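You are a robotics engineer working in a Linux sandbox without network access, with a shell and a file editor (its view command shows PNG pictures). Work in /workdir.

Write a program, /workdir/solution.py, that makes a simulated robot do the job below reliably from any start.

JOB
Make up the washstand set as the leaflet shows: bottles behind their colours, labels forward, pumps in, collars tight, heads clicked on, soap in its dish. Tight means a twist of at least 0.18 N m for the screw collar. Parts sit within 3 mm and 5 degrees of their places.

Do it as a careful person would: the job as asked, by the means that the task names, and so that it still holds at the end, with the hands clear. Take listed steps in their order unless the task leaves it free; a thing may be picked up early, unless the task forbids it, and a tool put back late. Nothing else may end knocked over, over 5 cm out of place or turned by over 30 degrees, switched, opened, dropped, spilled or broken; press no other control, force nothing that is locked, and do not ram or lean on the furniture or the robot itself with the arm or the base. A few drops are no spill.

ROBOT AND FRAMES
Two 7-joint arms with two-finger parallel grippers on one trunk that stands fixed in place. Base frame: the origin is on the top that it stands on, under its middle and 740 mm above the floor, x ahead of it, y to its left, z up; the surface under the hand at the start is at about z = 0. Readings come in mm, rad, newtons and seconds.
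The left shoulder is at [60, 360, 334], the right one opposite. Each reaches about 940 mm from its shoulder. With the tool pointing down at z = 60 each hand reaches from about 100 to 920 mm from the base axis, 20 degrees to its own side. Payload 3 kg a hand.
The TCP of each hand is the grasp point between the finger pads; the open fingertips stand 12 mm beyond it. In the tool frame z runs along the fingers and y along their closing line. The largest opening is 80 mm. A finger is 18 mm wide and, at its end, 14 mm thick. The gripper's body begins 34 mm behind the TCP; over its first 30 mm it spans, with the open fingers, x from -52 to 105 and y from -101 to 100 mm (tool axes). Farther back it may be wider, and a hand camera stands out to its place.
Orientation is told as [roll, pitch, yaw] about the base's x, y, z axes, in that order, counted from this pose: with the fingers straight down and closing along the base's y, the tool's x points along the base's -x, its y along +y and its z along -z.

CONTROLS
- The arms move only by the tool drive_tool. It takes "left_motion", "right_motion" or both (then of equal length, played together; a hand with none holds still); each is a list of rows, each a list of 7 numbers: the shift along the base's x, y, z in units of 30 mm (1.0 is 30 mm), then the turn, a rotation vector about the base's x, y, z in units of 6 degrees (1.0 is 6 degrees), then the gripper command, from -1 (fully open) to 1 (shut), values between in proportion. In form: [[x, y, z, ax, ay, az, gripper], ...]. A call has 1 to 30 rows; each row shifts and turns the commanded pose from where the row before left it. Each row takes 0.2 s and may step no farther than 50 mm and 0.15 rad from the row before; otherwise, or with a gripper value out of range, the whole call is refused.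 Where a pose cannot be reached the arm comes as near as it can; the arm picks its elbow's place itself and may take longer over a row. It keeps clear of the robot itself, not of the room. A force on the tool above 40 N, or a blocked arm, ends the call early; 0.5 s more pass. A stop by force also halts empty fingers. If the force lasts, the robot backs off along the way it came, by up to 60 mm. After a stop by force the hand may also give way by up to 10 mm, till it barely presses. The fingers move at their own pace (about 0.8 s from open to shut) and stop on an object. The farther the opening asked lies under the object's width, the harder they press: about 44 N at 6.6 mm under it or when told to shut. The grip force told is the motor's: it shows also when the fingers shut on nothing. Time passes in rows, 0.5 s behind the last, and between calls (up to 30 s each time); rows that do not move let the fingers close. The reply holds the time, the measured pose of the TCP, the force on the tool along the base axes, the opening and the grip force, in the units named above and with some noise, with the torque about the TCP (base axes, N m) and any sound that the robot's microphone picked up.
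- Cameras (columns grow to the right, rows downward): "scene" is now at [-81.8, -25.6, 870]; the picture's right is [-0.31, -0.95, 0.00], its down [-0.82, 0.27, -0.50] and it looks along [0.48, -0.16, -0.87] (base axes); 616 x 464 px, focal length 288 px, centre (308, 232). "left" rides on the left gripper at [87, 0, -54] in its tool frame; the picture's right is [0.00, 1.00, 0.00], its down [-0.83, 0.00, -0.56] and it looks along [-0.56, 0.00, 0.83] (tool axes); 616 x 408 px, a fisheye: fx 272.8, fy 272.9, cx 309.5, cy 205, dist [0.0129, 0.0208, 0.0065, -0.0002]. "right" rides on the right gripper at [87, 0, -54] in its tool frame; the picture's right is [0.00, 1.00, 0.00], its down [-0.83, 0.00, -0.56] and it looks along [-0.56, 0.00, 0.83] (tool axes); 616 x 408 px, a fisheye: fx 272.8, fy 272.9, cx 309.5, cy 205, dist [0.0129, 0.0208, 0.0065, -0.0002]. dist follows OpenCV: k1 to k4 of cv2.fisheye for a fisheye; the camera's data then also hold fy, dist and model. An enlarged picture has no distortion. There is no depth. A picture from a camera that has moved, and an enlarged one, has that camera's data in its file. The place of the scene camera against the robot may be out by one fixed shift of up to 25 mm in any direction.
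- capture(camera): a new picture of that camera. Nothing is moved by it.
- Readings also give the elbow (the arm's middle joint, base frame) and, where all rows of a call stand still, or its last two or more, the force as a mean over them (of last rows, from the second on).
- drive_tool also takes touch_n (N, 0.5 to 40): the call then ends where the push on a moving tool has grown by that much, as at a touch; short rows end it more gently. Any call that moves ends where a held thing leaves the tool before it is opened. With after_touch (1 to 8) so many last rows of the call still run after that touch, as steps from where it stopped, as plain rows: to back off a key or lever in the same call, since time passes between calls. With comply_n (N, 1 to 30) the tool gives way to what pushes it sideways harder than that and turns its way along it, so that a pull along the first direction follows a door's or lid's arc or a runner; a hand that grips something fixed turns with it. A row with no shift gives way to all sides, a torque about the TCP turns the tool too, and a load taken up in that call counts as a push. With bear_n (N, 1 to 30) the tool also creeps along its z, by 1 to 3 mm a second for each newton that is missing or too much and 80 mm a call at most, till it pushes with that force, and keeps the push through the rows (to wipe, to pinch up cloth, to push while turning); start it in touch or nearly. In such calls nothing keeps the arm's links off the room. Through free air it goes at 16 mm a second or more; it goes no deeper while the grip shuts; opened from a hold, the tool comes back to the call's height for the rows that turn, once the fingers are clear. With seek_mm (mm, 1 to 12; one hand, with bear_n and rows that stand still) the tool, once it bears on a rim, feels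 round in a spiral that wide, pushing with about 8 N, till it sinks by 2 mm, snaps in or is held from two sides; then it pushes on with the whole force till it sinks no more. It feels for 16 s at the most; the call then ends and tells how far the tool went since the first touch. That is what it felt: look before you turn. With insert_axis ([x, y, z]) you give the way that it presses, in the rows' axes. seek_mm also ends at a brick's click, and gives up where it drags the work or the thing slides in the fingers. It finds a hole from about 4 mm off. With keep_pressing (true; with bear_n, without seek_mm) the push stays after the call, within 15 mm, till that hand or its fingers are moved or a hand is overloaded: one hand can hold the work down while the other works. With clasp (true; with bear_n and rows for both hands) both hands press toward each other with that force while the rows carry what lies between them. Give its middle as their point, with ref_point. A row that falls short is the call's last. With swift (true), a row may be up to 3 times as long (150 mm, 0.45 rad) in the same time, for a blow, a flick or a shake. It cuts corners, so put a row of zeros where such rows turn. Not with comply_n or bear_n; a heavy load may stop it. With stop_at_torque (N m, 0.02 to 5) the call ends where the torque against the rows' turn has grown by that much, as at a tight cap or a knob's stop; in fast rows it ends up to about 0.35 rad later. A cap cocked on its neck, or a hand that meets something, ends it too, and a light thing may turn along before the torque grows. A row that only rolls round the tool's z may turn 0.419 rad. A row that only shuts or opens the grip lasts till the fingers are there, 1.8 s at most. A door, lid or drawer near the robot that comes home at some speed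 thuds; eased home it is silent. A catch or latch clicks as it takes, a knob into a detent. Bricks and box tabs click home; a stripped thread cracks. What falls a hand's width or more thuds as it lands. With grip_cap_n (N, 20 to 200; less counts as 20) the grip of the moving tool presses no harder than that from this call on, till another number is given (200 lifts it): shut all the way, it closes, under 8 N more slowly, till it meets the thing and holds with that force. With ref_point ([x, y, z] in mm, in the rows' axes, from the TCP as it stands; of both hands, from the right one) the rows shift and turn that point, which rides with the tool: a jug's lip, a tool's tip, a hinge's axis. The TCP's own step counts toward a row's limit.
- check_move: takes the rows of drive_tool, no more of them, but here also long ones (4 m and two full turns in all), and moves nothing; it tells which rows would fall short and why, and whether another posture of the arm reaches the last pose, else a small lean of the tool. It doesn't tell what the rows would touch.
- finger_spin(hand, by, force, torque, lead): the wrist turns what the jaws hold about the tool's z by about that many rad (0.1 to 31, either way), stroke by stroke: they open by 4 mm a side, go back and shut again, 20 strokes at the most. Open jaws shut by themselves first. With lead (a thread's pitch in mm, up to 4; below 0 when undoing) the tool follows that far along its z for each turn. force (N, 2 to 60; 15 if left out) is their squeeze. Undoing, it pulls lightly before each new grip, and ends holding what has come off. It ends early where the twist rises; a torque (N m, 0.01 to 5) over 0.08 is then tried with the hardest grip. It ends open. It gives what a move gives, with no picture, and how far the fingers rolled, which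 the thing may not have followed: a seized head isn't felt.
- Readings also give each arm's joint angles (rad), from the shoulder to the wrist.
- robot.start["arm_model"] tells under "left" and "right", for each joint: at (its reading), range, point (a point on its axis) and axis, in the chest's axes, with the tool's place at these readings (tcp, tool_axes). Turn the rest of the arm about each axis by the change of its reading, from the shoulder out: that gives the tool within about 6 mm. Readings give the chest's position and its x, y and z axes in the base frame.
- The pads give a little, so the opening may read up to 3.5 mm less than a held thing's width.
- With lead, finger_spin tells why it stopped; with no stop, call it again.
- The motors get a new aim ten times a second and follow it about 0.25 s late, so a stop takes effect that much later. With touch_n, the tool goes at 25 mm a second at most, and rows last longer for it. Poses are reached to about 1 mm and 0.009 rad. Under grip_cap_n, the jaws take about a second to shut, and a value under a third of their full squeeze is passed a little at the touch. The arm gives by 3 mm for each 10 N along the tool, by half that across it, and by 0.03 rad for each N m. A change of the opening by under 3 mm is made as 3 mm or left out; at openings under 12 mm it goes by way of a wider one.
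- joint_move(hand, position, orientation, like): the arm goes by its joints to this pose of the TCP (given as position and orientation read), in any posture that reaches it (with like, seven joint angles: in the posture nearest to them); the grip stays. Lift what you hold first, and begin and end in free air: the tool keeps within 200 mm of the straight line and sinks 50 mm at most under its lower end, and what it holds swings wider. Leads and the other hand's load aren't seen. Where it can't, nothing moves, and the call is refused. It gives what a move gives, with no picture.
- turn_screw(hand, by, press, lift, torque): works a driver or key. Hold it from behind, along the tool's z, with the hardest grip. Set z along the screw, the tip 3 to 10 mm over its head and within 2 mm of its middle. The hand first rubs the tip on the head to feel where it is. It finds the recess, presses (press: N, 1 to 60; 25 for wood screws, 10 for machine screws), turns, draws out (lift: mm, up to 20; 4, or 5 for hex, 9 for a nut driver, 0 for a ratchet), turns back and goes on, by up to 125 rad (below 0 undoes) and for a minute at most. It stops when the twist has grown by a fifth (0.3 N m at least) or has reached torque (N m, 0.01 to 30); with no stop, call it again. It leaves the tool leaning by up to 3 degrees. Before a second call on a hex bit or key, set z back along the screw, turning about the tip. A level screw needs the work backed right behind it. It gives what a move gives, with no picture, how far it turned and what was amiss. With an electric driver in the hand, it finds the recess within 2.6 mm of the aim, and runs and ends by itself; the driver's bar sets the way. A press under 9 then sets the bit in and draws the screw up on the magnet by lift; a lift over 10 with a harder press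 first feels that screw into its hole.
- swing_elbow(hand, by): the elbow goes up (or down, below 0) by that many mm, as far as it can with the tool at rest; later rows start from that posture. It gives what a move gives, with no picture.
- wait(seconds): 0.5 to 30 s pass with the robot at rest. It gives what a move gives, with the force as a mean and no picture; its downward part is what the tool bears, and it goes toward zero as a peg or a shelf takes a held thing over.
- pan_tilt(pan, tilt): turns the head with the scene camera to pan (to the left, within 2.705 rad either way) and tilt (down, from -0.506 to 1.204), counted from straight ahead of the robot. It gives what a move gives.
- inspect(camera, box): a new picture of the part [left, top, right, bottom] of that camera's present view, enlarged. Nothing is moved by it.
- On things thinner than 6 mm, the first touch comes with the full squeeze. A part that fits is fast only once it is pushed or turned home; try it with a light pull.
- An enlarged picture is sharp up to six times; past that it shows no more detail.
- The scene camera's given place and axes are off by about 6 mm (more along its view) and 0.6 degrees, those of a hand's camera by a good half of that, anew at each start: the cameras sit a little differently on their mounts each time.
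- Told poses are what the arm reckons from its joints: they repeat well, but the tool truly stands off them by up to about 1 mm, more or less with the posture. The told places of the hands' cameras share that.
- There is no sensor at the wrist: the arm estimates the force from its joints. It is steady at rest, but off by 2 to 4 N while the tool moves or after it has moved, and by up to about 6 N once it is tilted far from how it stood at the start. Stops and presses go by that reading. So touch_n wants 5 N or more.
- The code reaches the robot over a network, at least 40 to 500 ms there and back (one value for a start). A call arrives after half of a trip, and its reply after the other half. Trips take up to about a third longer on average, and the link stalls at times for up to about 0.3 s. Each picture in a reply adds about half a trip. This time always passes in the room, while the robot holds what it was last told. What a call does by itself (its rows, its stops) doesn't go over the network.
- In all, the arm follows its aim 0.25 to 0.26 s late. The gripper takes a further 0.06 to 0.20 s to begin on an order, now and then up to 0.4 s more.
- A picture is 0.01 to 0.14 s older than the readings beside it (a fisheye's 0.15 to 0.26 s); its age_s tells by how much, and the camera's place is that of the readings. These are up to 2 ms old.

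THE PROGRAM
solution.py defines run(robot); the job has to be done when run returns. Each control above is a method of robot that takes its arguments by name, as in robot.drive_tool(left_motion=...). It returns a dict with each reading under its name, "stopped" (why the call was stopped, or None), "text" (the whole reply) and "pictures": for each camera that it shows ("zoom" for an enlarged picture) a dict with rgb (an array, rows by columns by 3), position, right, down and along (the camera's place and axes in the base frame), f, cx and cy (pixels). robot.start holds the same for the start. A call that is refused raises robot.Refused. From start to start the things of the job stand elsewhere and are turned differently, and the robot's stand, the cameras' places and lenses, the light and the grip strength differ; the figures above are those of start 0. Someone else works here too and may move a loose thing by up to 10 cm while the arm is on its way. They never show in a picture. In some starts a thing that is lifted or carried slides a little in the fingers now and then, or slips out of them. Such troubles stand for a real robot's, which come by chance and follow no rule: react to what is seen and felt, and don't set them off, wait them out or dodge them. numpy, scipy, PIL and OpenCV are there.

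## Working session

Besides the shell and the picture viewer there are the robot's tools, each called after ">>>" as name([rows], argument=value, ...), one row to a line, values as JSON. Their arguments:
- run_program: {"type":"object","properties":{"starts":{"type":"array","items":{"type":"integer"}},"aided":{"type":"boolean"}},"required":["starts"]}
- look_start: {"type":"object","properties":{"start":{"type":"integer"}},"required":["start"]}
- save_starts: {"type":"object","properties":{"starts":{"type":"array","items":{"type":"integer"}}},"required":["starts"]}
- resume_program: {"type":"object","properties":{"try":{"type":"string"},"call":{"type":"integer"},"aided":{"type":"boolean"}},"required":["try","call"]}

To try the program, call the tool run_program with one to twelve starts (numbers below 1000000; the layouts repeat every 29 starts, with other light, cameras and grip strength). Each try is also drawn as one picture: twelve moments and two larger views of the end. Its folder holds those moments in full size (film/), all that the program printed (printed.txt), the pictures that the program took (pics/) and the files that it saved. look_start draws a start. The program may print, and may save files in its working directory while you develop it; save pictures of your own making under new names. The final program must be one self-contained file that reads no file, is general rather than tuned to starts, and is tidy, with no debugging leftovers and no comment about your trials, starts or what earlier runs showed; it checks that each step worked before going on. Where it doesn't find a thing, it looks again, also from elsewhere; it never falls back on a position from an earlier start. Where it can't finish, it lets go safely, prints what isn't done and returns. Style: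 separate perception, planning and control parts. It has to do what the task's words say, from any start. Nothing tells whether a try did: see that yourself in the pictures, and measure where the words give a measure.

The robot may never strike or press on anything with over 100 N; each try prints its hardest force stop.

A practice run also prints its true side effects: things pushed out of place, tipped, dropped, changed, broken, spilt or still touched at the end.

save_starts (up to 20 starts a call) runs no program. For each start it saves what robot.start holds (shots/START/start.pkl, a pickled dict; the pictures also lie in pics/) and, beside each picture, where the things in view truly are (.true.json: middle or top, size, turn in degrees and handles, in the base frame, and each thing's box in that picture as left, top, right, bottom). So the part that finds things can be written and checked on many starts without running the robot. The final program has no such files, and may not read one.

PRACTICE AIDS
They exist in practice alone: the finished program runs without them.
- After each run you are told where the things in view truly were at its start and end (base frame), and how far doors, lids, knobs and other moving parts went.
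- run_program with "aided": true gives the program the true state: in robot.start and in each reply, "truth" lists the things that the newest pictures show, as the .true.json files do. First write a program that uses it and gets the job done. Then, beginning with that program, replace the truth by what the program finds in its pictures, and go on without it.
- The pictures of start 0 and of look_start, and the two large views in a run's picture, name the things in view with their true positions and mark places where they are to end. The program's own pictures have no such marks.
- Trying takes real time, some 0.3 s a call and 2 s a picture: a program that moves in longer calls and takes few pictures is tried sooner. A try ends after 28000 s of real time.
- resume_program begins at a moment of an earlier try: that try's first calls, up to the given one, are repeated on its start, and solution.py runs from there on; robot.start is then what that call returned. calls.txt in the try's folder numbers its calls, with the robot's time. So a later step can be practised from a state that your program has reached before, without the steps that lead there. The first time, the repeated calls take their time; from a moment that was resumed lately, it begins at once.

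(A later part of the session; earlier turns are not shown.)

>>> run_program(starts=[0,13,12,6], aided=true)

```text
start 0: the program ran to its end; ended at 1285 s after 668 calls; force stops 1, the hardest at 42 N; side effects: none; picture: runs/016_start0/film.png
truly, at the start (base frame, mm): cement caddy middle [432.0, -274.0, 18.0], turned 50.0 degrees; yellow pump bottle middle [255.0, 68.0, 57.0], turned 28.0 degrees; pump insert middle [614.0, -295.0, 89.0], turned -46.0 degrees; green pump bottle middle [140.0, 29.0, 57.0], turned -28.0 degrees; pump insert middle [656.0, -338.0, 89.0], turned -46.0 degrees; purple pump bottle middle [329.0, -16.0, 57.0], turned -161.0 degrees; pump insert middle [698.0, -381.0, 89.0], turned -46.0 degrees; pink soap cake middle [115.0, -130.0, 12.0], turned 127.0 degrees; screw collar middle [402.0, -482.0, 9.0], turned -61.0 degrees; pump head middle [535.0, -356.0, 20.0], turned 24.0 degrees; screw collar middle [458.0, -516.0, 9.0], turned -18.0 degrees; pump head middle [583.0, -405.0, 20.0], turned 138.0 degrees; screw collar middle [487.0, -596.0, 9.0], turned -19.0 degrees; pump head middle [629.0, -447.0, 20.0], turned 138.0 degrees; washstand set leaflet middle [560.0, 8.0, 133.0], turned -51.0 degrees; peg board middle [575.0, -414.0, 8.0], turned -42.0 degrees
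truly, at the end (base frame, mm): cement caddy middle [432.0, -274.0, 18.0], turned 50.0 degrees; yellow pump bottle middle [355.0, -312.0, 69.0], turned 49.0 degrees; pump insert middle [406.0, -251.0, 89.0], turned 129.0 degrees; green pump bottle middle [407.0, -251.0, 69.0], turned 50.0 degrees; pump insert middle [458.0, -190.0, 89.0], turned -169.0 degrees; purple pump bottle middle [458.0, -190.0, 69.0], turned 50.0 degrees; pump insert middle [354.0, -312.0, 89.0], turned 47.0 degrees; pink soap cake middle [467.0, -303.0, 24.0], turned -130.0 degrees; screw collar middle [407.0, -251.0, 121.0], turned 126.0 degrees; pump head middle [467.0, -197.0, 159.0], turned 50.0 degrees; screw collar middle [458.0, -190.0, 121.0], turned 129.0 degrees; pump head middle [415.0, -258.0, 159.0], turned 50.0 degrees; screw collar middle [355.0, -312.0, 121.0], turned -91.0 degrees; pump head middle [363.0, -320.0, 159.0], turned 50.0 degrees; pump stand middle [656.0, -338.0, 62.0], turned -46.0 degrees; peg board middle [575.0, -414.0, 8.0], turned -42.0 degrees
Mishap: the collar is not where it was.
Mishap: the pump is not where it was.
Mishap: the arm fell short.
Mishap: the head does not go into its place.
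Mishap: the soap is not where it was.
The washstand set is made up.
calls 668 pictures 127 cpu 90

start 13: the program ran to its end; ended at 1062 s after 432 calls; force stops 0; side effects: none; picture: runs/016_start13/film.png
truly, at the start (base frame, mm): cement caddy middle [358.0, -259.0, 18.0], turned 91.0 degrees; yellow pump bottle middle [377.0, 66.0, 57.0], turned -62.0 degrees; pump insert middle [406.0, -467.0, 89.0], turned -73.0 degrees; green pump bottle middle [201.0, 4.0, 57.0], turned -114.0 degrees; pump insert middle [424.0, -524.0, 89.0], turned -73.0 degrees; purple pump bottle middle [324.0, -42.0, 57.0], turned 123.0 degrees; pump insert middle [441.0, -581.0, 89.0], turned -73.0 degrees; pink soap cake middle [202.0, -177.0, 12.0], turned 94.0 degrees; screw collar middle [198.0, -373.0, 9.0], turned -122.0 degrees; pump head middle [299.0, -475.0, 20.0], turned 95.0 degrees; screw collar middle [178.0, -465.0, 9.0], turned -68.0 degrees; pump head middle [298.0, -540.0, 20.0], turned -55.0 degrees; screw collar middle [206.0, -618.0, 9.0], turned -97.0 degrees; pump head middle [311.0, -599.0, 20.0], turned 95.0 degrees; washstand set leaflet middle [568.0, -103.0, 133.0], turned -84.0 degrees; pump stand middle [424.0, -524.0, 62.0], turned -73.0 degrees
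truly, at the end (base frame, mm): cement caddy middle [358.0, -259.0, 18.0], turned 91.0 degrees; yellow pump bottle middle [325.0, -340.0, 69.0], turned 90.0 degrees; pump insert middle [323.0, -260.0, 89.0], turned 82.0 degrees; green pump bottle middle [323.0, -260.0, 69.0], turned 90.0 degrees; pump insert middle [321.0, -180.0, 90.0], turned -165.0 degrees; purple pump bottle middle [320.0, -180.0, 69.0], turned 91.0 degrees; pump insert middle [325.0, -341.0, 89.0], turned -73.0 degrees; pink soap cake middle [202.0, -177.0, 12.0], turned 94.0 degrees; screw collar middle [198.0, -373.0, 9.0], turned -122.0 degrees; pump head middle [299.0, -475.0, 20.0], turned 95.0 degrees; screw collar middle [323.0, -260.0, 121.0], turned -7.0 degrees; pump head middle [298.0, -540.0, 20.0], turned -55.0 degrees; screw collar middle [325.0, -340.0, 121.0], turned 132.0 degrees; peg board middle [294.0, -538.0, 8.0], turned -85.0 degrees; pump stand middle [424.0, -524.0, 62.0], turned -73.0 degrees
Mishap: the purple bottle was not found.
Mishap: a part cannot be gripped where it is.
Mishap: a part cannot be gripped where it is.
Mishap: the table cannot be looked over.
Mishap: the table cannot be looked over.
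Mishap: the table cannot be looked over.
Mishap: the table cannot be looked over.
Mishap: the table cannot be looked over.
Mishap: the table cannot be looked over.
Mishap: the table cannot be looked over.
Mishap: the table cannot be looked over.
Mishap: the table cannot be looked over.
Not done: head (yellow), head (green), collar (purple), head (purple), soap
calls 432 pictures 70 cpu 836

start 12: the program ran to its end; ended at 565 s after 192 calls; force stops 0; side effects: none; picture: runs/016_start12/film.png
truly, at the start (base frame, mm): cement caddy middle [329.0, -250.0, 18.0], turned 73.0 degrees; yellow pump bottle middle [425.0, 106.0, 57.0], turned -9.0 degrees; pump insert middle [438.0, -499.0, 89.0], turned -90.0 degrees; green pump bottle middle [258.0, 64.0, 57.0], turned -119.0 degrees; pump insert middle [438.0, -559.0, 89.0], turned -90.0 degrees; purple pump bottle middle [350.0, -51.0, 57.0], turned 82.0 degrees; pump insert middle [438.0, -619.0, 89.0], turned -90.0 degrees; pink soap cake middle [17.0, -166.0, 12.0], turned 89.0 degrees; screw collar middle [173.0, -395.0, 9.0], turned -105.0 degrees; pump head middle [305.0, -505.0, 20.0], turned 88.0 degrees; screw collar middle [144.0, -521.0, 9.0], turned -95.0 degrees; pump head middle [302.0, -567.0, 20.0], turned 88.0 degrees; screw collar middle [62.0, -604.0, 9.0], turned -83.0 degrees; pump head middle [300.0, -629.0, 20.0], turned 88.0 degrees; washstand set leaflet middle [599.0, -185.0, 133.0], turned -94.0 degrees; pump stand middle [438.0, -559.0, 62.0], turned -90.0 degrees
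truly, at the end (base frame, mm): cement caddy middle [329.0, -250.0, 18.0], turned 73.0 degrees; yellow pump bottle middle [425.0, 106.0, 57.0], turned -9.0 degrees; pump insert middle [438.0, -499.0, 89.0], turned -90.0 degrees; green pump bottle middle [258.0, 64.0, 57.0], turned -119.0 degrees; purple pump bottle middle [350.0, -51.0, 57.0], turned 82.0 degrees; pink soap cake middle [17.0, -166.0, 12.0], turned 89.0 degrees; screw collar middle [173.0, -395.0, 9.0], turned -105.0 degrees; pump head middle [305.0, -505.0, 20.0], turned 88.0 degrees; screw collar middle [144.0, -521.0, 9.0], turned -95.0 degrees; pump head middle [302.0, -567.0, 20.0], turned 88.0 degrees; screw collar middle [62.0, -604.0, 9.0], turned -83.0 degrees; peg board middle [291.0, -566.0, 8.0], turned -92.0 degrees; pump stand middle [438.0, -559.0, 62.0], turned -90.0 degrees
Mishap: a part cannot be gripped where it is.
Mishap: a part cannot be gripped where it is.
Mishap: a part cannot be gripped where it is.
Mishap: a part cannot be gripped where it is.
Mishap: the table cannot be looked over.
Mishap: the table cannot be looked over.
Mishap: the table cannot be looked over.
Mishap: the table cannot be looked over.
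Mishap: the table cannot be looked over.
Mishap: the table cannot be looked over.
Mishap: the table cannot be looked over.
Mishap: the table cannot be looked over.
Not done: bottle (yellow), pump (yellow), collar (yellow), head (yellow), bottle (green), pump (green), collar (green), head (green), bottle (purple), pump (purple), collar (purple), head (purple), soap
calls 192 pictures 47 cpu 558

start 6: the program ran to its end; ended at 1340 s after 695 calls; force stops 1, the hardest at 40 N; side effects: none; picture: runs/016_start6/film.png
truly, at the start (base frame, mm): cement caddy middle [366.0, -91.0, 18.0], turned -33.0 degrees; yellow pump bottle middle [243.0, 93.0, 57.0], turned 62.0 degrees; pump insert middle [570.0, -198.0, 89.0], turned -16.0 degrees; green pump bottle middle [75.0, 140.0, 57.0], turned -41.0 degrees; pump insert middle [627.0, -215.0, 89.0], turned -16.0 degrees; purple pump bottle middle [79.0, -70.0, 57.0], turned -57.0 degrees; pump insert middle [685.0, -231.0, 89.0], turned -16.0 degrees; pink soap cake middle [250.0, -175.0, 12.0], turned 130.0 degrees; screw collar middle [323.0, -281.0, 9.0], turned -73.0 degrees; pump head middle [497.0, -319.0, 20.0], turned 122.0 degrees; screw collar middle [385.0, -317.0, 9.0], turned -17.0 degrees; pump head middle [529.0, -372.0, 20.0], turned 122.0 degrees; screw collar middle [412.0, -504.0, 9.0], turned -46.0 degrees; pump head middle [562.0, -424.0, 20.0], turned 122.0 degrees; washstand set leaflet middle [485.0, 135.0, 133.0], turned -48.0 degrees; peg board middle [519.0, -378.0, 8.0], turned -58.0 degrees
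truly, at the end (base frame, mm): cement caddy middle [366.0, -91.0, 18.0], turned -33.0 degrees; yellow pump bottle middle [319.0, -17.0, 69.0], turned -33.0 degrees; pump insert middle [453.0, -105.0, 89.0], turned 12.0 degrees; green pump bottle middle [386.0, -62.0, 69.0], turned -34.0 degrees; pump insert middle [385.0, -61.0, 89.0], turned 178.0 degrees; purple pump bottle middle [453.0, -105.0, 69.0], turned -34.0 degrees; pump insert middle [318.0, -17.0, 89.0], turned -14.0 degrees; pink soap cake middle [250.0, -175.0, 12.0], turned 130.0 degrees; screw collar middle [453.0, -105.0, 121.0], turned 119.0 degrees; pump head middle [312.0, -27.0, 159.0], turned -33.0 degrees; screw collar middle [386.0, -62.0, 121.0], turned 141.0 degrees; pump head middle [379.0, -71.0, 159.0], turned -33.0 degrees; screw collar middle [319.0, -17.0, 121.0], turned -30.0 degrees; pump head middle [446.0, -114.0, 158.0], turned -34.0 degrees
Mishap: the head does not click on.
Mishap: a part cannot be gripped where it is.
Mishap: a part cannot be gripped where it is.
Mishap: a part cannot be gripped where it is.
Mishap: a part cannot be gripped where it is.
Mishap: a part cannot be gripped where it is.
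Mishap: a part cannot be gripped where it is.
Mishap: a part cannot be gripped where it is.
Mishap: a part cannot be gripped where it is.
Mishap: a part cannot be gripped where it is.
Mishap: a part cannot be gripped where it is.
Mishap: a part cannot be gripped where it is.
Not done: soap
calls 695 pictures 161 cpu 144
```

```bash
cd /workdir && grep -v '^\[[0-9]*\] \(width\|stroke \|label\|touch at\)' runs/016_start0/dbg.txt | cut -c1-230 | head -150
```

```text
[16] leaflet 0.87
[16] caddy 0.71
[16] stand 0.89
[25] calibrated 0.9439608269858542 [-4.34 -0.76 -2.84] [-0.06 -0.48  0.19]
[27] pumps [0.99, 1.0, 0.97]
[31] spot yellow 0.68 [252.  80.  60.] [array([252.,  72.,  60.])] bottle 1.0 0.99 1.0 0
[35] spot green 0.71 [140.  36.  60.] [array([128.,  28.,  60.])] bottle 0.8 0.87 1.0 0
[42] spot purple 0.7 [328. -20.  60.] [array([320., -20.,  60.])] bottle 0.93 0.92 1.0 0
[46] spot pink 0.7 [ 116. -132.   17.] [array([ 112., -132.,   17.])] soap 0.75 0.77 1.0 106
[50] spot black 0.66 [ 484. -592.   17.] [array([ 484., -596.,   17.])] collar 0.79 0.96 1.0 0
[52] spot black 0.62 [ 456. -512.   17.] [array([ 460., -516.,   17.])] collar 0.81 0.98 1.0 0
[54] spot black 0.6 [ 536. -344.   17.] [array([ 528., -340.,   17.])] head 0.9 0.95 1.0 0
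[56] spot black 0.59 [ 628. -456.   17.] [array([ 620., -452.,   17.])] head 0.9 0.91 1.0 0
[58] spot black 0.57 [ 580. -412.   17.] [array([ 576., -408.,   17.])] head 0.88 0.96 1.0 0
[60] spot black 0.56 [ 400. -480.   17.] [array([ 404., -484.,   17.])] collar 0.98 0.99 1.0 0
[60] scene: leaflet [  3.8   2.4 -18. ] yaw -0.2; caddy [-0.3  0.3  0. ] yaw 0.0; stand [-0.4  1.3  0. ] yaw -0.1; pump [-0.8  1.  -0.5]; pump [-0.5  1.3 -0.5]; pump [-0.1  1.4 -0.5]; yellow bottle [-0.6 -0.7 -0.3] yaw -0.1; green
[60] == yellow bottle cost 7.5 lean 10 t 102.9 
[67] take yellow bottle score 0.93 sharp 0.96 seen 1.0 moved 1.2 |err [-0.1 -0.1 -0.1] yaw -0.1 tilt 0.3/0
[78] held yellow bottle score 0.83 sharp 0.9 seen 0.65 slip [ 0.79 -0.34 -0.35] 1.0 |err [0.2 0.2 0.2] yaw 0.8 tilt 0.5/0
[78] host caddy score 0.97 sharp 0.97 seen 0.9 moved [-0.2   0.12  0.12] |err [-0.5  0.4  0.1] yaw -0.0 tilt 0.1/0
[85] check yellow bottle score 1.0 sharp 1.0 seen 0.85 shift [0.51 0.56 0.54] tilt 0.2 spin -0.8 |err [-0.8  0.6  0.1] yaw 0.2 tilt 0.2/0
[85] == green bottle cost 6.8 lean 0 t 156.4 
[91] take green bottle score 0.93 sharp 0.94 seen 1.0 moved 1.4 |err [ 0.1 -0.7 -0.6] yaw -0.5 tilt 0.1/0
[101] held green bottle score 0.84 sharp 0.88 seen 0.53 slip [0.74 0.04 1.33] 1.1 |err [0.1 0.1 0.7] yaw 0.6 tilt 0.9/0
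[101] host caddy score 0.87 sharp 0.87 seen 0.56 moved [ 0.39 -0.25  0.03] |err [-0.2  0.2  0.1] yaw -0.1 tilt 0.1/0
[107] check green bottle score 0.95 sharp 0.97 seen 0.83 shift [ 0.26 -0.14  0.07] tilt 0.4 spin -0.2 |err [-0.1  0.5 -0.3] yaw -0.3 tilt 0.4/0
[107] == purple bottle cost 6.7 lean 0 t 191.2 
[112] take purple bottle score 0.89 sharp 0.95 seen 1.0 moved 3.6 |err [ 0.   0.6 -0.7] yaw -0.2 tilt 0.1/0
[121] held purple bottle score 0.84 sharp 0.88 seen 0.52 slip [1.77 0.37 0.91] 1.6 |err [-0.2  0.4  0.2] yaw 0.5 tilt 1.4/1
[121] host caddy score 0.96 sharp 0.96 seen 0.38 moved [-0.28 -0.29 -0.04] |err [-0.4 -0.1  0.1] yaw 0.1 tilt 0.1/0
[128] check purple bottle score 0.96 sharp 1.0 seen 0.83 shift [-0.31  0.42  0.11] tilt 0.4 spin -0.7 |err [-0.5 -0.  -0.3] yaw -0.6 tilt 0.4/0
[131] front yellow bottle 1.0
[131] front green bottle 1.0
[131] front purple bottle 0.8363042473793031
[131] == pump cost 2.7 lean 10 t 230.8 
[134] take pump score 0.99 sharp 0.98 seen 0.6 moved 0.7 |err [-1.1  0.5 -0.5] tilt 0.1/0
[143] held pump score 0.79 sharp 0.95 seen 0.68 slip [ 0.96 -0.19  0.34] 0.7 |err [0.2 0.1 0.5] tilt 0.6/0
[143] host yellow bottle score 0.92 sharp 0.98 seen 0.74 moved [ 0.55 -0.28 -0.01] |err [-0.2  0.3  0.1] yaw -0.1 tilt 0.2/0
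[149] check pump score 1.0 sharp 1.0 seen 0.54 shift [ 0.68 -0.02 -0.15] tilt 0.2 spin -0.0 |err [ 0.4  0.4 -0. ] tilt 0.2/0
[149] == pump cost 2.7 lean 0 t 270.2 
[152] take pump score 0.99 sharp 0.98 seen 0.47 moved 0.5 |err [-0.4  1.2 -0.5] tilt 0.1/0
[160] held pump score 0.7 sharp 0.81 seen 0.73 slip [ 0.72 -0.13 -1.01] 1.4 |err [-0.3  0.1 -1.3] tilt 1.4/0
[160] host green bottle score 0.99 sharp 0.98 seen 0.74 moved [-0.3   0.04 -0.03] |err [-0.3  0.5 -0.4] yaw 0.0 tilt 0.4/0
[166] check pump score 1.0 sharp 1.0 seen 0.61 shift [0.88 0.79 0.27] tilt 0.5 spin -0.0 |err [ 0.5  0.3 -0.1] tilt 0.5/0
[166] == pump cost 2.6 lean 0 t 309.1 
[169] take pump score 0.98 sharp 0.95 seen 0.47 moved 1.0 |err [ 0.3  1.  -0.5] tilt 0.0/0
[178] held pump score 0.63 sharp 0.92 seen 0.73 slip [ 0.47 -0.18 -0.  ] 0.6 |err [-0.   0.8  0.3] tilt 0.6/0
[178] host purple bottle score 0.78 sharp 0.86 seen 0.84 moved [-0.26  0.32  0.01] |err [-0.8  0.3 -0.3] yaw -0.8 tilt 0.4/0
[185] check pump score 0.75 sharp 0.96 seen 0.6 shift [0.3  0.83 0.06] tilt 0.3 spin 0.0 |err [-0.3 -0.1 -0.2] tilt 0.3/0
[185] == collar cost 6.7 lean 10 t 348.3 
[190] take collar score 0.07 sharp 0.14 seen 1.0 moved 3.9 |err [ 50.5 -33.5   0.3] tilt 0.0/0
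[190] TROUBLE the collar is not where it was
[208] caddy again 0.9 1.3
[211] spot black 0.51 [ 432. -560.   17.] [array([ 436., -560.,   17.])] collar 0.95 1.0 1.0 0
[211] scene: leaflet [  3.8   2.4 -18. ] yaw -0.2; caddy [-0.4 -0.1  0.1] yaw 0.1; stand [-0.4  1.3  0. ] yaw -0.1; pump [ 0.4  0.4 -0. ]; pump [-0.3 -0.1 -0.2]; pump [ 0.5  0.3 -0.1]; yellow bottle [-0.2  0.3  0.1] yaw -0.1; gree
[211] == collar cost 6.4 lean 10 t 386.9 
[214] take collar score 0.91 sharp 0.95 seen 1.0 moved 1.7 |err [-0.6  2.2  0.3] tilt 0.0/0
[224] held collar score 0.94 sharp 0.99 seen 0.77 slip [ 1.36 -0.04  0.17] 0.4 |err [-0.  -0.4  0.8] tilt 0.2/0
[224] host pump score 1.0 sharp 1.0 seen 0.67 moved [-0.38  0.09  0.03] |err [ 0.   0.5 -0. ] tilt 0.2/0
[230] check collar score 0.79 sharp 0.98 seen 0.73 shift [-0.44 -1.03  0.04] tilt 0.8 spin -0.0 |err [-0.4 -0.5  1.2] tilt 0.8/0
[230] strokes of 120 lean 0
[270] check collar score 0.88 sharp 0.95 seen 0.61 shift [-1.79 -1.01  0.14] tilt 3.4 spin 0.0 |err [-1.3  0.3  0.3] tilt 3.4/0
[270] == collar cost 5.8 lean 0 t 528.6 
[275] take collar score 0.89 sharp 0.92 seen 1.0 moved 2.2 |err [-0.3 -0.2  0.4] tilt 0.0/0
[284] held collar score 0.95 sharp 0.98 seen 0.78 slip [ 0.65 -0.61 -0.2 ] 0.5 |err [-0.2  0.3  0.1] tilt 0.2/0
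[284] host pump score 1.0 sharp 1.0 seen 0.96 moved [-0.5  -0.28 -0.08] |err [ 0.1 -0.  -0.2] tilt 0.5/0
[291] check collar score 0.84 sharp 0.9 seen 0.72 shift [-0.6  -0.78 -0.48] tilt 0.6 spin -0.0 |err [-0.6  0.   0.5] tilt 0.6/0
[291] strokes of 120 lean 0
[331] check collar score 0.82 sharp 0.92 seen 0.65 shift [ 0.52 -0.06 -0.02] tilt 0.3 spin 0.0 |err [ 0.6 -0.4  0.2] tilt 0.3/0
[331] == collar cost 5.8 lean 0 t 672.5 
[335] take collar score 0.94 sharp 0.94 seen 1.0 moved 0.8 |err [ 0.5 -0.   0.4] tilt 0.0/0
[343] held collar score 0.97 sharp 0.99 seen 0.77 slip [-0.06 -0.33  0.37] 0.4 |err [-0.3  0.2  0.3] tilt 0.4/0
[343] host pump score 0.78 sharp 0.9 seen 0.96 moved [0.25 0.07 0.05] |err [-0.   0.  -0.2] tilt 0.3/0
[350] check collar score 0.9 sharp 0.96 seen 0.73 shift [-0.45 -1.37 -0.31] tilt 0.6 spin -0.0 |err [-0.7 -0.4  0.7] tilt 0.6/0
[350] strokes of 120 lean 0
[390] check collar score 0.82 sharp 0.82 seen 0.58 shift [ 0.96  0.2  -1.16] tilt 1.8 spin 0.0 |err [-0.5  1.1 -1. ] tilt 1.8/0
[390] == head cost 4.6 lean 10 t 811.7 
[394] take head score 0.95 sharp 0.99 seen 1.0 moved 3.4 |err [-0.6  0.1  0.3] yaw -0.1 tilt 0.1/0
[403] held head score 0.99 sharp 1.0 seen 0.73 slip [ 0.27  1.09 -0.3 ] 0.6 |err [-1.   0.4  0.7] yaw -0.5 tilt 0.5/0
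[403] host pump score 0.6 sharp 0.81 seen 0.37 moved [-1.11 -0.7  -0.  ] |err [-1.1  0.8  1. ] tilt 0.2/0
[409] check head score 0.91 sharp 1.0 seen 1.0 shift [0.14 0.64 4.98] tilt 0.4 spin 0.0 |err [-1.3  0.9  0.5] yaw 0.1 tilt 0.4/1
[413] drive_tool: heard: snap
[413] PUSH 20 SNAP dz -0.6 F [0.4, -0.2, 0.6] head z 146.0 yaw 50.0 lean 0
[416] check head score 0.89 sharp 0.93 seen 1.0 shift [ 1.24  0.87 -0.1 ] tilt 1.0 spin -1.2 |err [-0.   1.4  0.7] yaw -1.1 tilt 1.0/0
[416] == head cost 4.3 lean 0 t 860.2 
[420] take head score 0.94 sharp 0.94 seen 1.0 moved 3.8 |err [-0.7 -0.3  0.3] yaw 0.4 tilt 0.0/0
[429] held head score 0.99 sharp 1.0 seen 0.61 slip [-0.1   0.5  -0.22] 0.8 |err [-1.5  0.5  0.7] yaw -0.1 tilt 0.7/0
[429] host pump score 0.5 sharp 0.48 seen 0.43 moved [0.38 0.47 0.01] |err [0.4 0.5 0.8] tilt 0.5/0
[429] TROUBLE the pump is not where it was
[433] held head score 1.0 sharp 1.0 seen 0.61 slip [-0.07 -0.15 -0.01] 0.6 |err [-1.1  0.2  0.9] yaw 0.5 tilt 0.5/0
[435] aside head [ 520. -504.    0.] 0
[458] caddy again 0.9 1.3
[458] scene: leaflet [  3.8   2.4 -18. ] yaw -0.2; caddy [-0.4 -0.1  0.1] yaw 0.1; stand [-0.4  1.3  0. ] yaw -0.1; pump [-0.1 -0.2 -0. ]; pump [-0.   0.  -0.2]; pump [ 0.1 -0.  -0.2]; yellow bottle [-0.2  0.3  0.1] yaw -0.1; gree
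[458] == head cost 3.9 lean 0 t 923.4 
[464] take head score 0.99 sharp 0.99 seen 1.0 moved 3.5 |err [-1.3  0.4  0.4] yaw -0.6 tilt 0.0/0
[473] held head score 0.89 sharp 1.0 seen 0.73 slip [0.24 0.92 0.36] 0.6 |err [-1.1  1.1  0.2] yaw 0.3 tilt 0.9/0
[473] host pump score 0.88 sharp 0.96 seen 0.48 moved [-1.25  1.22 -0.01] |err [-1.2  1.2  0.8] tilt 0.4/0
[480] check head score 0.85 sharp 0.95 seen 1.0 shift [0.83 0.11 6.67] tilt 0.5 spin -0.3 |err [-0.7  0.4  0. ] yaw -0.2 tilt 0.5/1
[484] PUSH 20 - dz 6.0 F [0.9, -0.9, 0.3] head z 153.0 yaw 50.0 lean 0
[485] PUSH 30 - dz 4.2 F [1.8, -0.9, 0.4] head z 151.0 yaw 50.0 lean 0
[486] drive_tool: heard: snap
[486] PUSH bear SNAP dz -0.4 F [-6.9, -1.2, 29.6] head z 147.0 yaw 50.0 lean 0
[487] TROUBLE the arm fell short
[505] caddy again 0.92 1.2
[505] scene: leaflet [  3.8   2.4 -18. ] yaw -0.2; caddy [-0.4 -0.1  0.1] yaw 0.1; stand [-0.4  1.3  0. ] yaw -0.1; pump [-0.1 -0.2 -0. ]; pump [-0.   0.  -0.2]; pump [-1.2  0.2 -0.2]; yellow bottle [-0.2  0.3  0.1] yaw -0.1; gree
[510] PUSH 20 - dz -0.5 F [0.1, -1.4, 0.9] head z 147.0 yaw 50.0 lean 0
[511] PUSH 30 - dz -0.7 F [1.0, -0.3, 0.6] head z 146.0 yaw 50.0 lean 0
[512] PUSH bear - dz -0.9 F [-6.8, -2.0, 29.6] head z 146.0 yaw 50.0 lean 0
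[514] drive_tool: stops so far: 1, the hardest at 42 N | stopped in row 16 (right hand): the force on the tool passed its limit at 42 N (the readings are from after the stop); the commanded pose is now the measured one
[514] PUSH 36 - dz -0.9 F [0.7, -1.3, 2.0] head z 146.0 yaw 50.0 lean 0
[515] drive_tool: stops so far: 1, the hardest at 42 N
[516] drive_tool: stops so far: 1, the hardest at 42 N
[517] check head score 0.89 sharp 0.96 seen 1.0 shift [ 0.83 -0.7  -0.35] tilt 0.4 spin 0.2 |err [-0.7 -0.1  0.7] yaw 0.3 tilt 0.4/0
[517] == head cost 7.1 lean 10 t 1035.7 
[518] joint_move: stops so far: 1, the hardest at 42 N
[519] joint_move: stops so far: 1, the hardest at 42 N
[520] drive_tool: stops so far: 1, the hardest at 42 N
[521] take head score 0.95 sharp 0.94 seen 1.0 moved 5.5 |err [ 0.1  0.9 -0.3] yaw 1.1 tilt 0.0/0
[522] drive_tool: stops so far: 1, the hardest at 42 N
[523] drive_tool: stops so far: 1, the hardest at 42 N
[524] drive_tool: stops so far: 1, the hardest at 42 N
[525] drive_tool: stops so far: 1, the hardest at 42 N
[526] drive_tool: stops so far: 1, the hardest at 42 N
[527] joint_move: stops so far: 1, the hardest at 42 N
[528] joint_move: stops so far: 1, the hardest at 42 N
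[529] held head score 0.93 sharp 0.99 seen 0.8 slip [-0.03 -1.82  0.57] 3.0 |err [-0.2 -0.3  0.7] yaw -1.6 tilt 1.6/0
[529] host pump score 1.0 sharp 1.0 seen 0.49 moved [ 1.87 -1.28 -0.05] |err [ 0.8 -0.3  0.8] tilt 0.3/0
[530] drive_tool: stops so far: 1, the hardest at 42 N
[531] held head score 0.92 sharp 0.99 seen 0.8 slip [-0.53 -0.64  0.71] 0.8 |err [-0.  -1.7  1. ] yaw -1.8 tilt 0.7/2
[531] host pump score 1.0 sharp 1.0 seen 0.49 moved [-0.13  0.43  0.01] |err [0.6 0.2 0.8] tilt 0.3/0
[532] drive_tool: stops so far: 1, the hardest at 42 N
[533] drive_tool: stops so far: 1, the hardest at 42 N
[534] drive_tool: stops so far: 1, the hardest at 42 N
[535] drive_tool: stops so far: 1, the hardest at 42 N
[536] drive_tool: stops so far: 1, the hardest at 42 N
[537] held head score 0.93 sharp 0.97 seen 0.8 slip [-0.54 -0.66  0.22] 1.8 |err [ 0.5 -1.9  1.7] yaw -2.3 tilt 1.6/2
[537] host pump score 1.0 sharp 1.0 seen 0.5 moved [-0.14  0.21 -0.04] |err [0.4 0.4 0.7] tilt 0.3/0
[538] drive_tool: stops so far: 1, the hardest at 42 N
[539] drive_tool: stops so far: 1, the hardest at 42 N
[540] drive_tool: stops so far: 1, the hardest at 42 N
[541] drive_tool: stops so far: 1, the hardest at 42 N
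[542] held head score 0.92 sharp 0.95 seen 0.8 slip [-0.01 -0.3  -0.13] 0.3 |err [ 0.2 -2.3  1.2] yaw -2.9 tilt 0.1/2
[542] host pump score 1.0 sharp 1.0 seen 0.48 moved [ 0.17 -0.32 -0.07] |err [0.6 0.1 0.7] tilt 0.3/0
[543] drive_tool: stops so far: 1, the hardest at 42 N
[544] drive_tool: stops so far: 1, the hardest at 42 N
[545] drive_tool: stops so far: 1, the hardest at 42 N
[546] drive_tool: stops so far: 1, the hardest at 42 N
[547] held head score 0.93 sharp 0.96 seen 0.79 slip [ 0.   -0.    0.28] 0.4 |err [ 0.2 -2.6  1.3] yaw -3.1 tilt 0.5/2
[547] host pump score 1.0 sharp 1.0 seen 0.48 moved [-0.01  0.16 -0.03] |err [0.5 0.2 0.6] tilt 0.3/0
[548] drive_tool: stops so far: 1, the hardest at 42 N
```

```bash
cd /workdir && for s in 12 13; do echo == $s; grep -v '^\[[0-9]*\] \(width\|stroke \|touch at\|take\|held\|host\|check\)' runs/016_start$s/dbg.txt | cut -c1-260 | head -75; done
```

```text
== 12
[16] leaflet 0.92
[16] caddy 0.8
[16] stand 0.93
[26] calibrated 0.946360153256705 [-0.34  3.67  3.56] [ 0.01  0.29 -0.34]
[29] pumps [0.92, 1.0, 1.0]
[33] spot yellow 0.68 [432. 128.  60.] [array([428., 108.,  60.])] bottle 0.95 0.91 1.0 0
[33] label [nan nan nan nan] None
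[35] label [0.99  nan  nan 0.  ] 0
[37] spot green 0.69 [256.  64.  60.] [array([264.,  60.,  60.])] bottle 0.89 0.9 1.0 0
[37] label [nan nan nan  1.] 3
[39] spot purple 0.7 [348. -48.  60.] [array([352., -52.,  60.])] bottle 0.87 0.98 1.0 0
[39] label [nan nan nan nan] None
[41] label [ 0.  1. nan nan] 1
[44] spot pink 0.71 [  16. -164.   17.] [array([  16., -168.,   17.])] soap 0.87 1.0 1.0 0
[47] spot black 0.51 [ 172. -396.   17.] [array([ 172., -392.,   17.])] collar 0.8 0.94 1.0 0
[50] spot black 0.48 [ 292. -632.   17.] [array([ 296., -628.,   17.])] head 0.98 1.0 1.0 0
[52] spot black 0.48 [ 144. -520.   17.] [array([ 144., -516.,   17.])] collar 0.79 0.94 1.0 0
[54] spot black 0.46 [ 296. -504.   17.] [array([ 300., -504.,   17.])] head 0.98 0.99 1.0 0
[56] spot black 0.46 [ 296. -568.   17.] [array([ 296., -568.,   17.])] head 0.98 1.0 1.0 0
[58] spot black 0.44 [ 572. -776.   17.] [array([ 576., -780.,   17.])] head 0.41 0.65 1.0 85
[60] spot black 0.44 [ 608. -760.   17.] [] head 0.41 0.64 1.0 66
[63] spot black 0.35 [  64. -604.   17.] [array([  60., -604.,   17.])] collar 0.82 0.95 1.0 0
[63] scene: leaflet [  2.1  -0.6 -18. ] yaw -0.3; caddy [0.3 0.6 0. ] yaw 0.1; stand [-0.7 -0.8  0. ] yaw 0.2; pump [-0.4 -1.2 -0.5]; pump [-0.6 -0.8 -0.5]; pump [-0.9 -0.5 -0.2]; yellow bottle [ 1.   0.8 -0.3] yaw -0.3; green bottle [ 0.1  0.4 -0.6] yaw -0.5;
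[63] == collar cost 27.6 lean 20 t 115.6 DETOUR
[68] REFUSED joint_move it found no way there; nothing moved
[69] drive_tool: right hand out of reach, approached as far as the arm can: row 11 (row 11: the arm would meet the robot's body; short by 5.0 mm and 0.017 rad)
[69] == collar cost 39.4 lean 20 t 135.0 DETOUR
[80] REFUSED joint_move it found no way there; nothing moved
[81] drive_tool: right hand out of reach, approached as far as the arm can: row 11 (row 11: the arm would meet the robot's body; short by 3.0 mm and 0.0 rad)
[81] == collar cost 41.7 lean 20 t 161.9 DETOUR
[82] REFUSED joint_move it found no way there; nothing moved
[83] drive_tool: right hand out of reach, approached as far as the arm can: row 1 (row 1: the arm would meet the robot's body; short by 5.0 mm and 0.07 rad)
[83] == collar cost 56.1 lean 20 t 163.3 DETOUR
[84] REFUSED joint_move it found no way there; nothing moved
[85] drive_tool: right hand out of reach, approached as far as the arm can: row 1 (row 1: the arm would meet the robot's body; short by 3.0 mm and 0.017 rad)
[85] TROUBLE a part cannot be gripped where it is
[86] drive_tool: right hand out of reach, approached as far as the arm can: row 1 (row 1: the arm would meet the robot's body; short by 5.0 mm and 0.0 rad)
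[103] caddy again 0.94 0.3
[103] scene: leaflet [  2.1  -0.6 -18. ] yaw -0.3; caddy [0.3 0.6 0. ] yaw 0.1; stand [-0.7 -0.8  0. ] yaw 0.2; pump [-0.4 -1.2 -0.5]; pump [-0.6 -0.8 -0.5]; pump [-0.9 -0.5 -0.2]; yellow bottle [ 1.   0.8 -0.3] yaw -0.3; green bottle [ 0.1  0.4 -0.6] yaw -0.5
[103] == collar cost 58.4 lean 20 t 189.6 DETOUR
[108] REFUSED joint_move it found no way there; nothing moved
[109] drive_tool: right hand out of reach, approached as far as the arm can: row 15 (row 15: the arm would meet the robot's body; short by 6.0 mm and 0.017 rad)
[109] == collar cost 72.8 lean 20 t 208.8 DETOUR
[110] REFUSED joint_move it found no way there; nothing moved
[111] drive_tool: right hand out of reach, approached as far as the arm can: row 1 (row 1: the arm would meet the robot's body; short by 4.0 mm and 0.087 rad)
[111] == collar cost 75.1 lean 20 t 210.2 DETOUR
[112] REFUSED joint_move it found no way there; nothing moved
[113] drive_tool: right hand out of reach, approached as far as the arm can: row 1 (row 1: the arm would meet the robot's body; short by 4.0 mm and 0.017 rad)
[113] == collar cost 89.5 lean 20 t 211.7 DETOUR
[114] REFUSED joint_move it found no way there; nothing moved
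[115] drive_tool: right hand out of reach, approached as far as the arm can: row 1 (row 1: the arm would meet the robot's body; short by 4.0 mm and 0.087 rad)
[115] TROUBLE a part cannot be gripped where it is
[116] drive_tool: right hand out of reach, approached as far as the arm can: row 1 (row 1: the arm would meet the robot's body; short by 3.0 mm and 0.0 rad)
[137] caddy again 0.96 0.9
[137] scene: leaflet [  2.1  -0.6 -18. ] yaw -0.3; caddy [0.3 0.6 0. ] yaw 0.1; stand [-0.7 -0.8  0. ] yaw 0.2; pump [-0.4 -1.2 -0.5]; pump [-0.6 -0.8 -0.5]; pump [-0.9 -0.5 -0.2]; yellow bottle [ 1.   0.8 -0.3] yaw -0.3; green bottle [ 0.1  0.4 -0.6] yaw -0.5
[137] == collar cost 91.8 lean 20 t 241.4 DETOUR
[143] REFUSED joint_move it found no way there; nothing moved
[144] drive_tool: right hand out of reach, approached as far as the arm can: row 6 (row 6: the arm would meet the robot's body; short by 19.0 mm and 0.035 rad)
[144] == collar cost 106.2 lean 20 t 259.6 DETOUR
[145] REFUSED joint_move it found no way there; nothing moved
[146] drive_tool: right hand out of reach, approached as far as the arm can: row 1 (row 1: the arm would meet the robot's body; short by 4.0 mm and 0.07 rad)
[146] == collar cost 108.5 lean 20 t 261.1 DETOUR
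[147] REFUSED joint_move it found no way there; nothing moved
[148] drive_tool: right hand out of reach, approached as far as the arm can: row 1 (row 1: the arm would meet the robot's body; short by 4.0 mm and 0.017 rad)
[148] == collar cost 122.9 lean 20 t 262.6 DETOUR
[149] REFUSED joint_move it found no way there; nothing moved
[150] drive_tool: right hand out of reach, approached as far as the arm can: row 1 (row 1: the arm would meet the robot's body; short by 5.0 mm and 0.087 rad)
[150] TROUBLE a part cannot be gripped where it is
[151] drive_tool: right hand out of reach, approached as far as the arm can: row 1 (row 1: the arm would meet the robot's body; short by 6.0 mm and 0.0 rad)
[171] caddy again 0.95 0.3
[171] scene: leaflet [  2.1  -0.6 -18. ] yaw -0.3; caddy [0.3 0.6 0. ] yaw 0.1; stand [-0.7 -0.8  0. ] yaw 0.2; pump [-0.4 -1.2 -0.5]; pump [-0.6 -0.8 -0.5]; pump [-0.9 -0.5 -0.2]; yellow bottle [ 1.   0.8 -0.3] yaw -0.3; green bottle [ 0.1  0.4 -0.6] yaw -0.5
[171] == collar cost 125.2 lean 20 t 293.1 DETOUR
[176] REFUSED joint_move it found no way there; nothing moved
[177] drive_tool: right hand out of reach, approached as far as the arm can: row 6 (row 6: the arm would meet the robot's body; short by 19.0 mm and 0.035 rad)
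[177] == collar cost 139.6 lean 20 t 310.8 DETOUR
== 13
[16] leaflet 0.86
[16] caddy 0.76
[16] stand 0.94
[25] calibrated 0.878698224852071 [ 0.22  1.75 -3.64] [ 0.19 -0.07  0.21]
[27] pumps [1.0, 0.97, 0.98]
[30] spot yellow 0.68 [388.  80.  60.] [array([380.,  72.,  60.])] bottle 0.9 0.91 1.0 0
[30] label [nan nan nan nan] None
[32] label [0.02  nan  nan 1.  ] 3
[34] spot green 0.71 [200.   4.  60.] [array([196.,   8.,  60.])] bottle 0.79 0.87 1.0 0
[34] label [ 0. nan nan nan] None
[36] label [ 0.  0.  0. nan] 3
[38] spot purple 0.71 [324. -40.  60.] [array([300., -44.,  60.])] bottle 0.36 0.39 0.9 94
[40] spot purple 0.11 [ 352. -184.   60.] [array([ 368., -188.,   60.])] bottle 0.25 0.5 0.75 90
[42] spot pink 0.71 [ 200. -176.   17.] [array([ 196., -176.,   17.])] soap 0.86 0.84 1.0 80
[44] spot black 0.51 [ 196. -372.   17.] [array([ 200., -372.,   17.])] collar 0.79 0.96 1.0 0
[47] spot black 0.44 [ 628. -724.   17.] [array([ 628., -724.,   17.])] head 0.29 0.46 1.0 0
[49] spot black 0.43 [ 304. -600.   17.] [array([ 304., -596.,   17.])] head 0.91 0.91 1.0 0
[51] spot black 0.41 [ 308. -536.   17.] [array([ 312., -536.,   17.])] head 0.98 1.0 1.0 0
[53] spot black 0.41 [ 204. -616.   17.] [array([ 208., -620.,   17.])] collar 0.93 1.0 1.0 0
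[55] spot black 0.41 [ 292. -476.   17.] [array([ 292., -476.,   17.])] head 0.98 0.98 1.0 0
[57] spot black 0.38 [ 176. -464.   17.] [array([ 176., -460.,   17.])] collar 0.78 0.92 1.0 0
[57] scene: leaflet [  1.4  -3.5 -18. ] yaw -0.5; caddy [-1.7 -0.2  0. ] yaw -0.1; stand [-0.1  0.3  0. ] yaw 0.2; pump [ 0.8 -0.4 -0.5]; pump [-0.1  0.3 -0.5]; pump [ 0.1  0.9 -0.5]; yellow bottle [-1.6  0.8 -0.3] yaw -0.5; green bottle [-1.4  0.5 -0.9] yaw -
[57] == yellow bottle cost 8.5 lean 20 t 85.2 
[81] == green bottle cost 8.7 lean 20 t 133.4 
[102] TROUBLE the purple bottle was not found
[117] caddy again 0.86 1.7
[119] spot purple 0.72 [324. -40.  60.] [array([324., -32.,  60.])] bottle 0.87 0.98 1.0 0
[119] label [nan nan nan nan] None
[121] label [nan nan  0.  0.] None
[123] label [ 0. nan  0.  0.] 1
[123] scene: leaflet [  1.4  -3.5 -18. ] yaw -0.5; caddy [-1.9 -0.2  0.2] yaw 0.1; stand [-0.1  0.3  0. ] yaw 0.2; pump [ 0.8 -0.4 -0.5]; pump [-0.1  0.3 -0.5]; pump [ 0.1  0.9 -0.5]; yellow bottle [-0.9 -0.  -0.2] yaw -0.2; green bottle [-1.1  1.  -0.9] yaw -
[123] == purple bottle cost 7.5 lean 0 t 196.5 
[145] front yellow bottle 1.0
[145] front green bottle 1.0
[145] front purple bottle 0.9994176030158995
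[145] == pump cost 3.7 lean 20 t 235.1 
[165] == pump cost 3.7 lean 10 t 274.4 
[184] == pump cost 2.8 lean 10 t 315.3 
[203] == collar cost 8.1 lean 20 t 350.3 
[225] strokes of 60 lean 27
[298] == collar cost 12.7 lean 10 t 529.4 
[311] REFUSED joint_move it found no way there; nothing moved
[324] strokes of 120 lean 0
[368] == collar cost 15.2 lean 10 t 697.5 
[377] REFUSED joint_move it found no way there; nothing moved
[378] drive_tool: right hand out of reach, approached as far as the arm can: row 7 (row 7: the arm would meet the robot's body; short by 9.0 mm and 0.017 rad)
[378] == collar cost 30.2 lean 10 t 718.1 
[379] REFUSED joint_move it found no way there; nothing moved
[380] == collar cost 45.2 lean 10 t 720.8 
[381] REFUSED joint_move it found no way there; nothing moved
[382] == collar cost 60.2 lean 10 t 723.6 
[383] REFUSED joint_move it found no way there; nothing moved
[384] TROUBLE a part cannot be gripped where it is
[385] drive_tool: right hand out of reach, approached as far as the arm can: row 3 (row 3: the arm would meet the robot's body; short by 9.0 mm and 0.0 rad)
[407] caddy again 0.83 2.4
[407] scene: leaflet [  1.4  -3.5 -18. ] yaw -0.5; caddy [-1.9 -0.4  0.1] yaw 0.0; stand [-0.1  0.3  0. ] yaw 0.2; pump [ 0.5 -0.4  0.2]; pump [-2.  -0.1  0.4]; pump [-0.3 -0.3  0.3]; yellow bottle [-1.7  0.5 -0.2] yaw 1.0; green bottle [-0.7 -0.4  0.1] yaw 0.
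[407] == collar cost 75.2 lean 10 t 753.3 
[415] REFUSED joint_move it found no way there; nothing moved
[416] drive_tool: right hand out of reach, approached as far as the arm can: row 6 (row 6: the arm would meet the robot's body; short by 10.0 mm and 0.017 rad)
[416] == collar cost 90.2 lean 10 t 774.3 
[417] REFUSED joint_move it found no way there; nothing moved
[418] == collar cost 105.2 lean 10 t 777.1 
[419] REFUSED joint_move it found no way there; nothing moved
[420] == collar cost 120.2 lean 10 t 779.9 
[421] REFUSED joint_move it found no way there; nothing moved
[422] TROUBLE a part cannot be gripped where it is
[423] drive_tool: right hand out of reach, approached as far as the arm can: row 3 (row 3: the arm would meet the robot's body; short by 3.0 mm and 0.0 rad)
[423] TROUBLE the table cannot be looked over
[424] drive_tool: right hand out of reach, approached as far as the arm can: row 1 (row 1: the arm would meet the robot's body; short by 9.0 mm and 0.0 rad)
[424] TROUBLE the table cannot be looked over
[425] drive_tool: right hand out of reach, approached as far as the arm can: row 1 (row 1: the arm would meet the robot's body; short by 9.0 mm and 0.0 rad)
[425] TROUBLE the table cannot be looked over
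[426] drive_tool: right hand out of reach, approached as far as the arm can: row 1 (row 1: the arm would meet the robot's body; short by 9.0 mm and 0.0 rad)
[426] TROUBLE the table cannot be looked over
[427] drive_tool: right hand out of reach, approached as far as the arm can: row 1 (row 1: the arm would meet the robot's body; short by 9.0 mm and 0.0 rad)
```

```bash
cd /workdir && sed -i 's/"taken"/"taken"/; s/'"'taken'"')) and/'"'taken','stops so far'"')) and/' dev/rec.py && grep -c "stops so far" dev/rec.py; F='^\[[0-9]*\] \(width\|stroke \|scene\|label\|[a-z_]*: stops so far: 1, the hardest at 4. N$\)'; grep -v "$F" runs/016_start0/dbg.txt | awk -F'[][]' '$2>528' | cut -c1-200 | grep -v '] h[eo]' ; echo; grep -v "$F" runs/016_start6/dbg.txt | grep '==\|TROU\|PUSH\|REF\|spot\|reach\|stop\|check head\|aside' | cut -c1-200 | head -48
```

```text
1
[534] touch at 13.0
[539] touch at 13.0
[544] touch at 13.0
[550] touch at 13.1
[551] TROUBLE the head does not go into its place
[557] aside head [ 520. -472.    0.] 0
[579] caddy again 0.92 1.0
[579] == head cost 3.8 lean 0 t 1129.1 
[584] take head score 0.99 sharp 0.98 seen 1.0 moved 11.8 |err [-1.1  0.5  0.5] yaw 0.4 tilt 0.0/0
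[596] touch at 7.8
[600] check head score 0.91 sharp 0.98 seen 1.0 shift [0.66 0.14 4.9 ] tilt 0.5 spin -0.2 |err [-1.2  0.6  0.1] yaw -0.0 tilt 0.5/0
[604] drive_tool: heard: snap | stops so far: 1, the hardest at 42 N
[607] check head score 0.86 sharp 0.92 seen 1.0 shift [ 0.19 -0.45 -0.24] tilt 0.7 spin 0.2 |err [-0.7  0.3 -0.3] yaw 0.3 tilt 0.7/0
[607] == soap cost 23.3 lean 50 t 1178.4 DETOUR
[613] take soap score 0.72 sharp 0.71 seen 1.0 moved 60.8 |err [-1.8  1.2 15.3] yaw 1.3 tilt 128.4/0
[613] TROUBLE the soap is not where it was
[634] caddy again 0.93 1.0
[636] spot pink 0.7 [ 116. -132.   17.] [array([ 116., -132.,   17.])] soap 0.85 1.0 1.0 0
[636] == soap cost 15.6 lean 10 t 1217.3 
[641] take soap score 0.98 sharp 0.98 seen 1.0 moved 0.4 |err [ 0.4 -0.5  0.4] yaw -0.4 tilt 0.1/0
[655] touch at 1.0
[658] check soap score 0.98 sharp 1.0 seen 0.66 shift [-0.07 -0.6   0.3 ] tilt 0.4 spin 0.0 |err [-0.3  0.6  0.3] yaw 0.1 tilt 0.4/0
[662] check head score 0.74 sharp 0.96 seen 1.0 shift [ 0.88  0.47 -0.42] tilt 0.5 spin 0.4 |err [-0.4  0.7 -0. ] yaw 0.5 tilt 0.5/0
[664] check head score 0.72 sharp 0.96 seen 1.0 shift [ 1.83 -0.62 -1.03] tilt 0.8 spin 0.5 |err [-0.4 -0.1 -0.8] yaw 0.6 tilt 0.8/0
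[666] check head score 0.84 sharp 0.95 seen 1.0 shift [ 1.03 -0.39 -0.75] tilt 0.5 spin 0.4 |err [-0.6  0.2 -0.7] yaw 0.4 tilt 0.5/0
[668] check soap score 0.99 sharp 1.0 seen 0.65 shift [-0.73 -1.28  0.39] tilt 0.2 spin -0.1 |err [-1.  -0.   0.4] yaw -0.0 tilt 0.2/0

[34] spot yellow 0.68 [240.  96.  60.] [array([240.,  92.,  60.])] bottle 1.0 1.0 1.0 0
[38] spot green 0.68 [ 72. 152.  60.] [array([ 68., 140.,  60.])] bottle 0.9 0.94 1.0 0
[63] spot purple 0.72 [ 76. -68.  60.] [array([ 72., -76.,  60.])] bottle 0.89 0.99 1.0 0
[67] spot pink 0.71 [ 248. -172.   17.] [array([ 244., -172.,   17.])] soap 0.62 0.68 1.0 0
[69] spot black 0.64 [ 384. -316.   17.] [array([ 384., -320.,   17.])] collar 0.97 0.99 1.0 0
[71] spot black 0.63 [ 320. -280.   17.] [array([ 324., -284.,   17.])] collar 0.94 0.97 1.0 0
[73] spot black 0.56 [ 408. -500.   17.] [array([ 412., -504.,   17.])] collar 0.81 0.98 1.0 0
[75] spot black 0.54 [ 556. -428.   17.] [array([ 552., -424.,   17.])] head 0.98 0.97 1.0 0
[77] spot black 0.53 [ 524. -376.   17.] [array([ 520., -372.,   17.])] head 0.98 0.97 1.0 0
[79] spot black 0.52 [ 492. -324.   17.] [array([ 488., -316.,   17.])] head 0.97 0.96 1.0 0
[79] == yellow bottle cost 5.6 lean 0 t 171.7 
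[100] == green bottle cost 8.4 lean 20 t 211.7 
[128] == purple bottle cost 9.8 lean 10 t 284.2 
[153] == pump cost 2.4 lean 0 t 329.7 
[172] == pump cost 2.7 lean 0 t 368.1 
[190] == pump cost 2.6 lean 0 t 404.6 
[208] == collar cost 5.8 lean 0 t 439.0 
[268] == collar cost 5.8 lean 0 t 589.2 
[335] == collar cost 6.9 lean 10 t 757.3 
[396] == head cost 4.2 lean 0 t 898.0 
[417] check head score 0.93 sharp 1.0 seen 1.0 shift [-0.64 -0.77  6.07] tilt 0.4 spin -0.1 |err [ 0.2 -0.2  0.1] yaw -0.2 tilt 0.4/0
[421] PUSH 20 - dz 6.8 F [1.7, 0.3, 2.1] head z 154.0 yaw -33.0 lean 0
[422] PUSH 30 - dz 4.4 F [0.6, -0.7, 3.7] head z 151.0 yaw -33.0 lean 0
[423] PUSH bear - dz 4.0 F [-1.6, -3.2, 30.3] head z 151.0 yaw -33.0 lean 0
[425] PUSH 36 - dz 3.6 F [2.2, 0.7, 4.4] head z 151.0 yaw -33.0 lean 0
[428] check head score 0.93 sharp 0.95 seen 1.0 shift [0.32 1.44 3.08] tilt 2.4 spin -0.8 |err [-0.2  0.5 -0.5] yaw -1.0 tilt 2.4/1
[428] TROUBLE the head does not click on
[451] PUSH 20 - dz 3.7 F [1.5, 0.6, 1.6] head z 151.0 yaw -33.0 lean 0
[452] PUSH 30 - dz 3.5 F [1.0, 2.2, 2.7] head z 151.0 yaw -33.0 lean 0
[453] PUSH bear - dz 3.4 F [-3.3, -2.1, 28.7] head z 150.0 yaw -33.0 lean 0
[455] drive_tool: heard: snap | stops so far: 1, the hardest at 40 N | stopped in row 16 (right hand): the force on the tool passed its limit at 40 N (the readings are from after the stop); the comman
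[455] PUSH 36 SNAP dz -0.2 F [-0.6, 0.2, 3.9] head z 147.0 yaw -33.0 lean 0
[458] check head score 0.9 sharp 1.0 seen 1.0 shift [ 0.28 -0.11 -0.35] tilt 1.8 spin -0.2 |err [-1.1  0.4 -0. ] yaw -0.3 tilt 1.8/0
[458] == head cost 5.0 lean 0 t 1013.9 
[481] check head score 0.85 sharp 1.0 seen 1.0 shift [0.74 0.2  2.96] tilt 0.9 spin 0.3 |err [-1.   0.7 -0.3] yaw 0.1 tilt 0.9/1
[485] drive_tool: heard: snap | stops so far: 1, the hardest at 40 N
[485] PUSH 20 SNAP dz -0.8 F [2.8, 1.5, 3.3] head z 146.0 yaw -33.0 lean 0
[488] check head score 0.86 sharp 0.92 seen 1.0 shift [ 0.6   0.77 -0.99] tilt 1.3 spin 0.9 |err [-0.9  0.5  0.2] yaw 0.8 tilt 1.3/0
[488] == head cost 3.1 lean 0 t 1073.3 
[507] check head score 0.92 sharp 0.98 seen 1.0 shift [-0.65 -0.6   4.34] tilt 0.5 spin -0.2 |err [0.  0.1 0.3] yaw -0.4 tilt 0.5/1
[511] PUSH 20 - dz 3.0 F [0.9, -0.1, 0.8] head z 149.0 yaw -33.0 lean 0
[512] drive_tool: heard: snap | stops so far: 1, the hardest at 40 N
[512] PUSH 30 SNAP dz -0.7 F [0.4, 1.6, 3.1] head z 146.0 yaw -34.0 lean 0
[515] check head score 0.9 sharp 0.94 seen 1.0 shift [ 0.74  1.17 -1.41] tilt 1.9 spin -1.2 |err [-0.1  0.2 -0.2] yaw -0.3 tilt 1.9/0
[515] TROUBLE a part cannot be gripped where it is
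[533] TROUBLE a part cannot be gripped where it is
[551] TROUBLE a part cannot be gripped where it is
[569] TROUBLE a part cannot be gripped where it is
```

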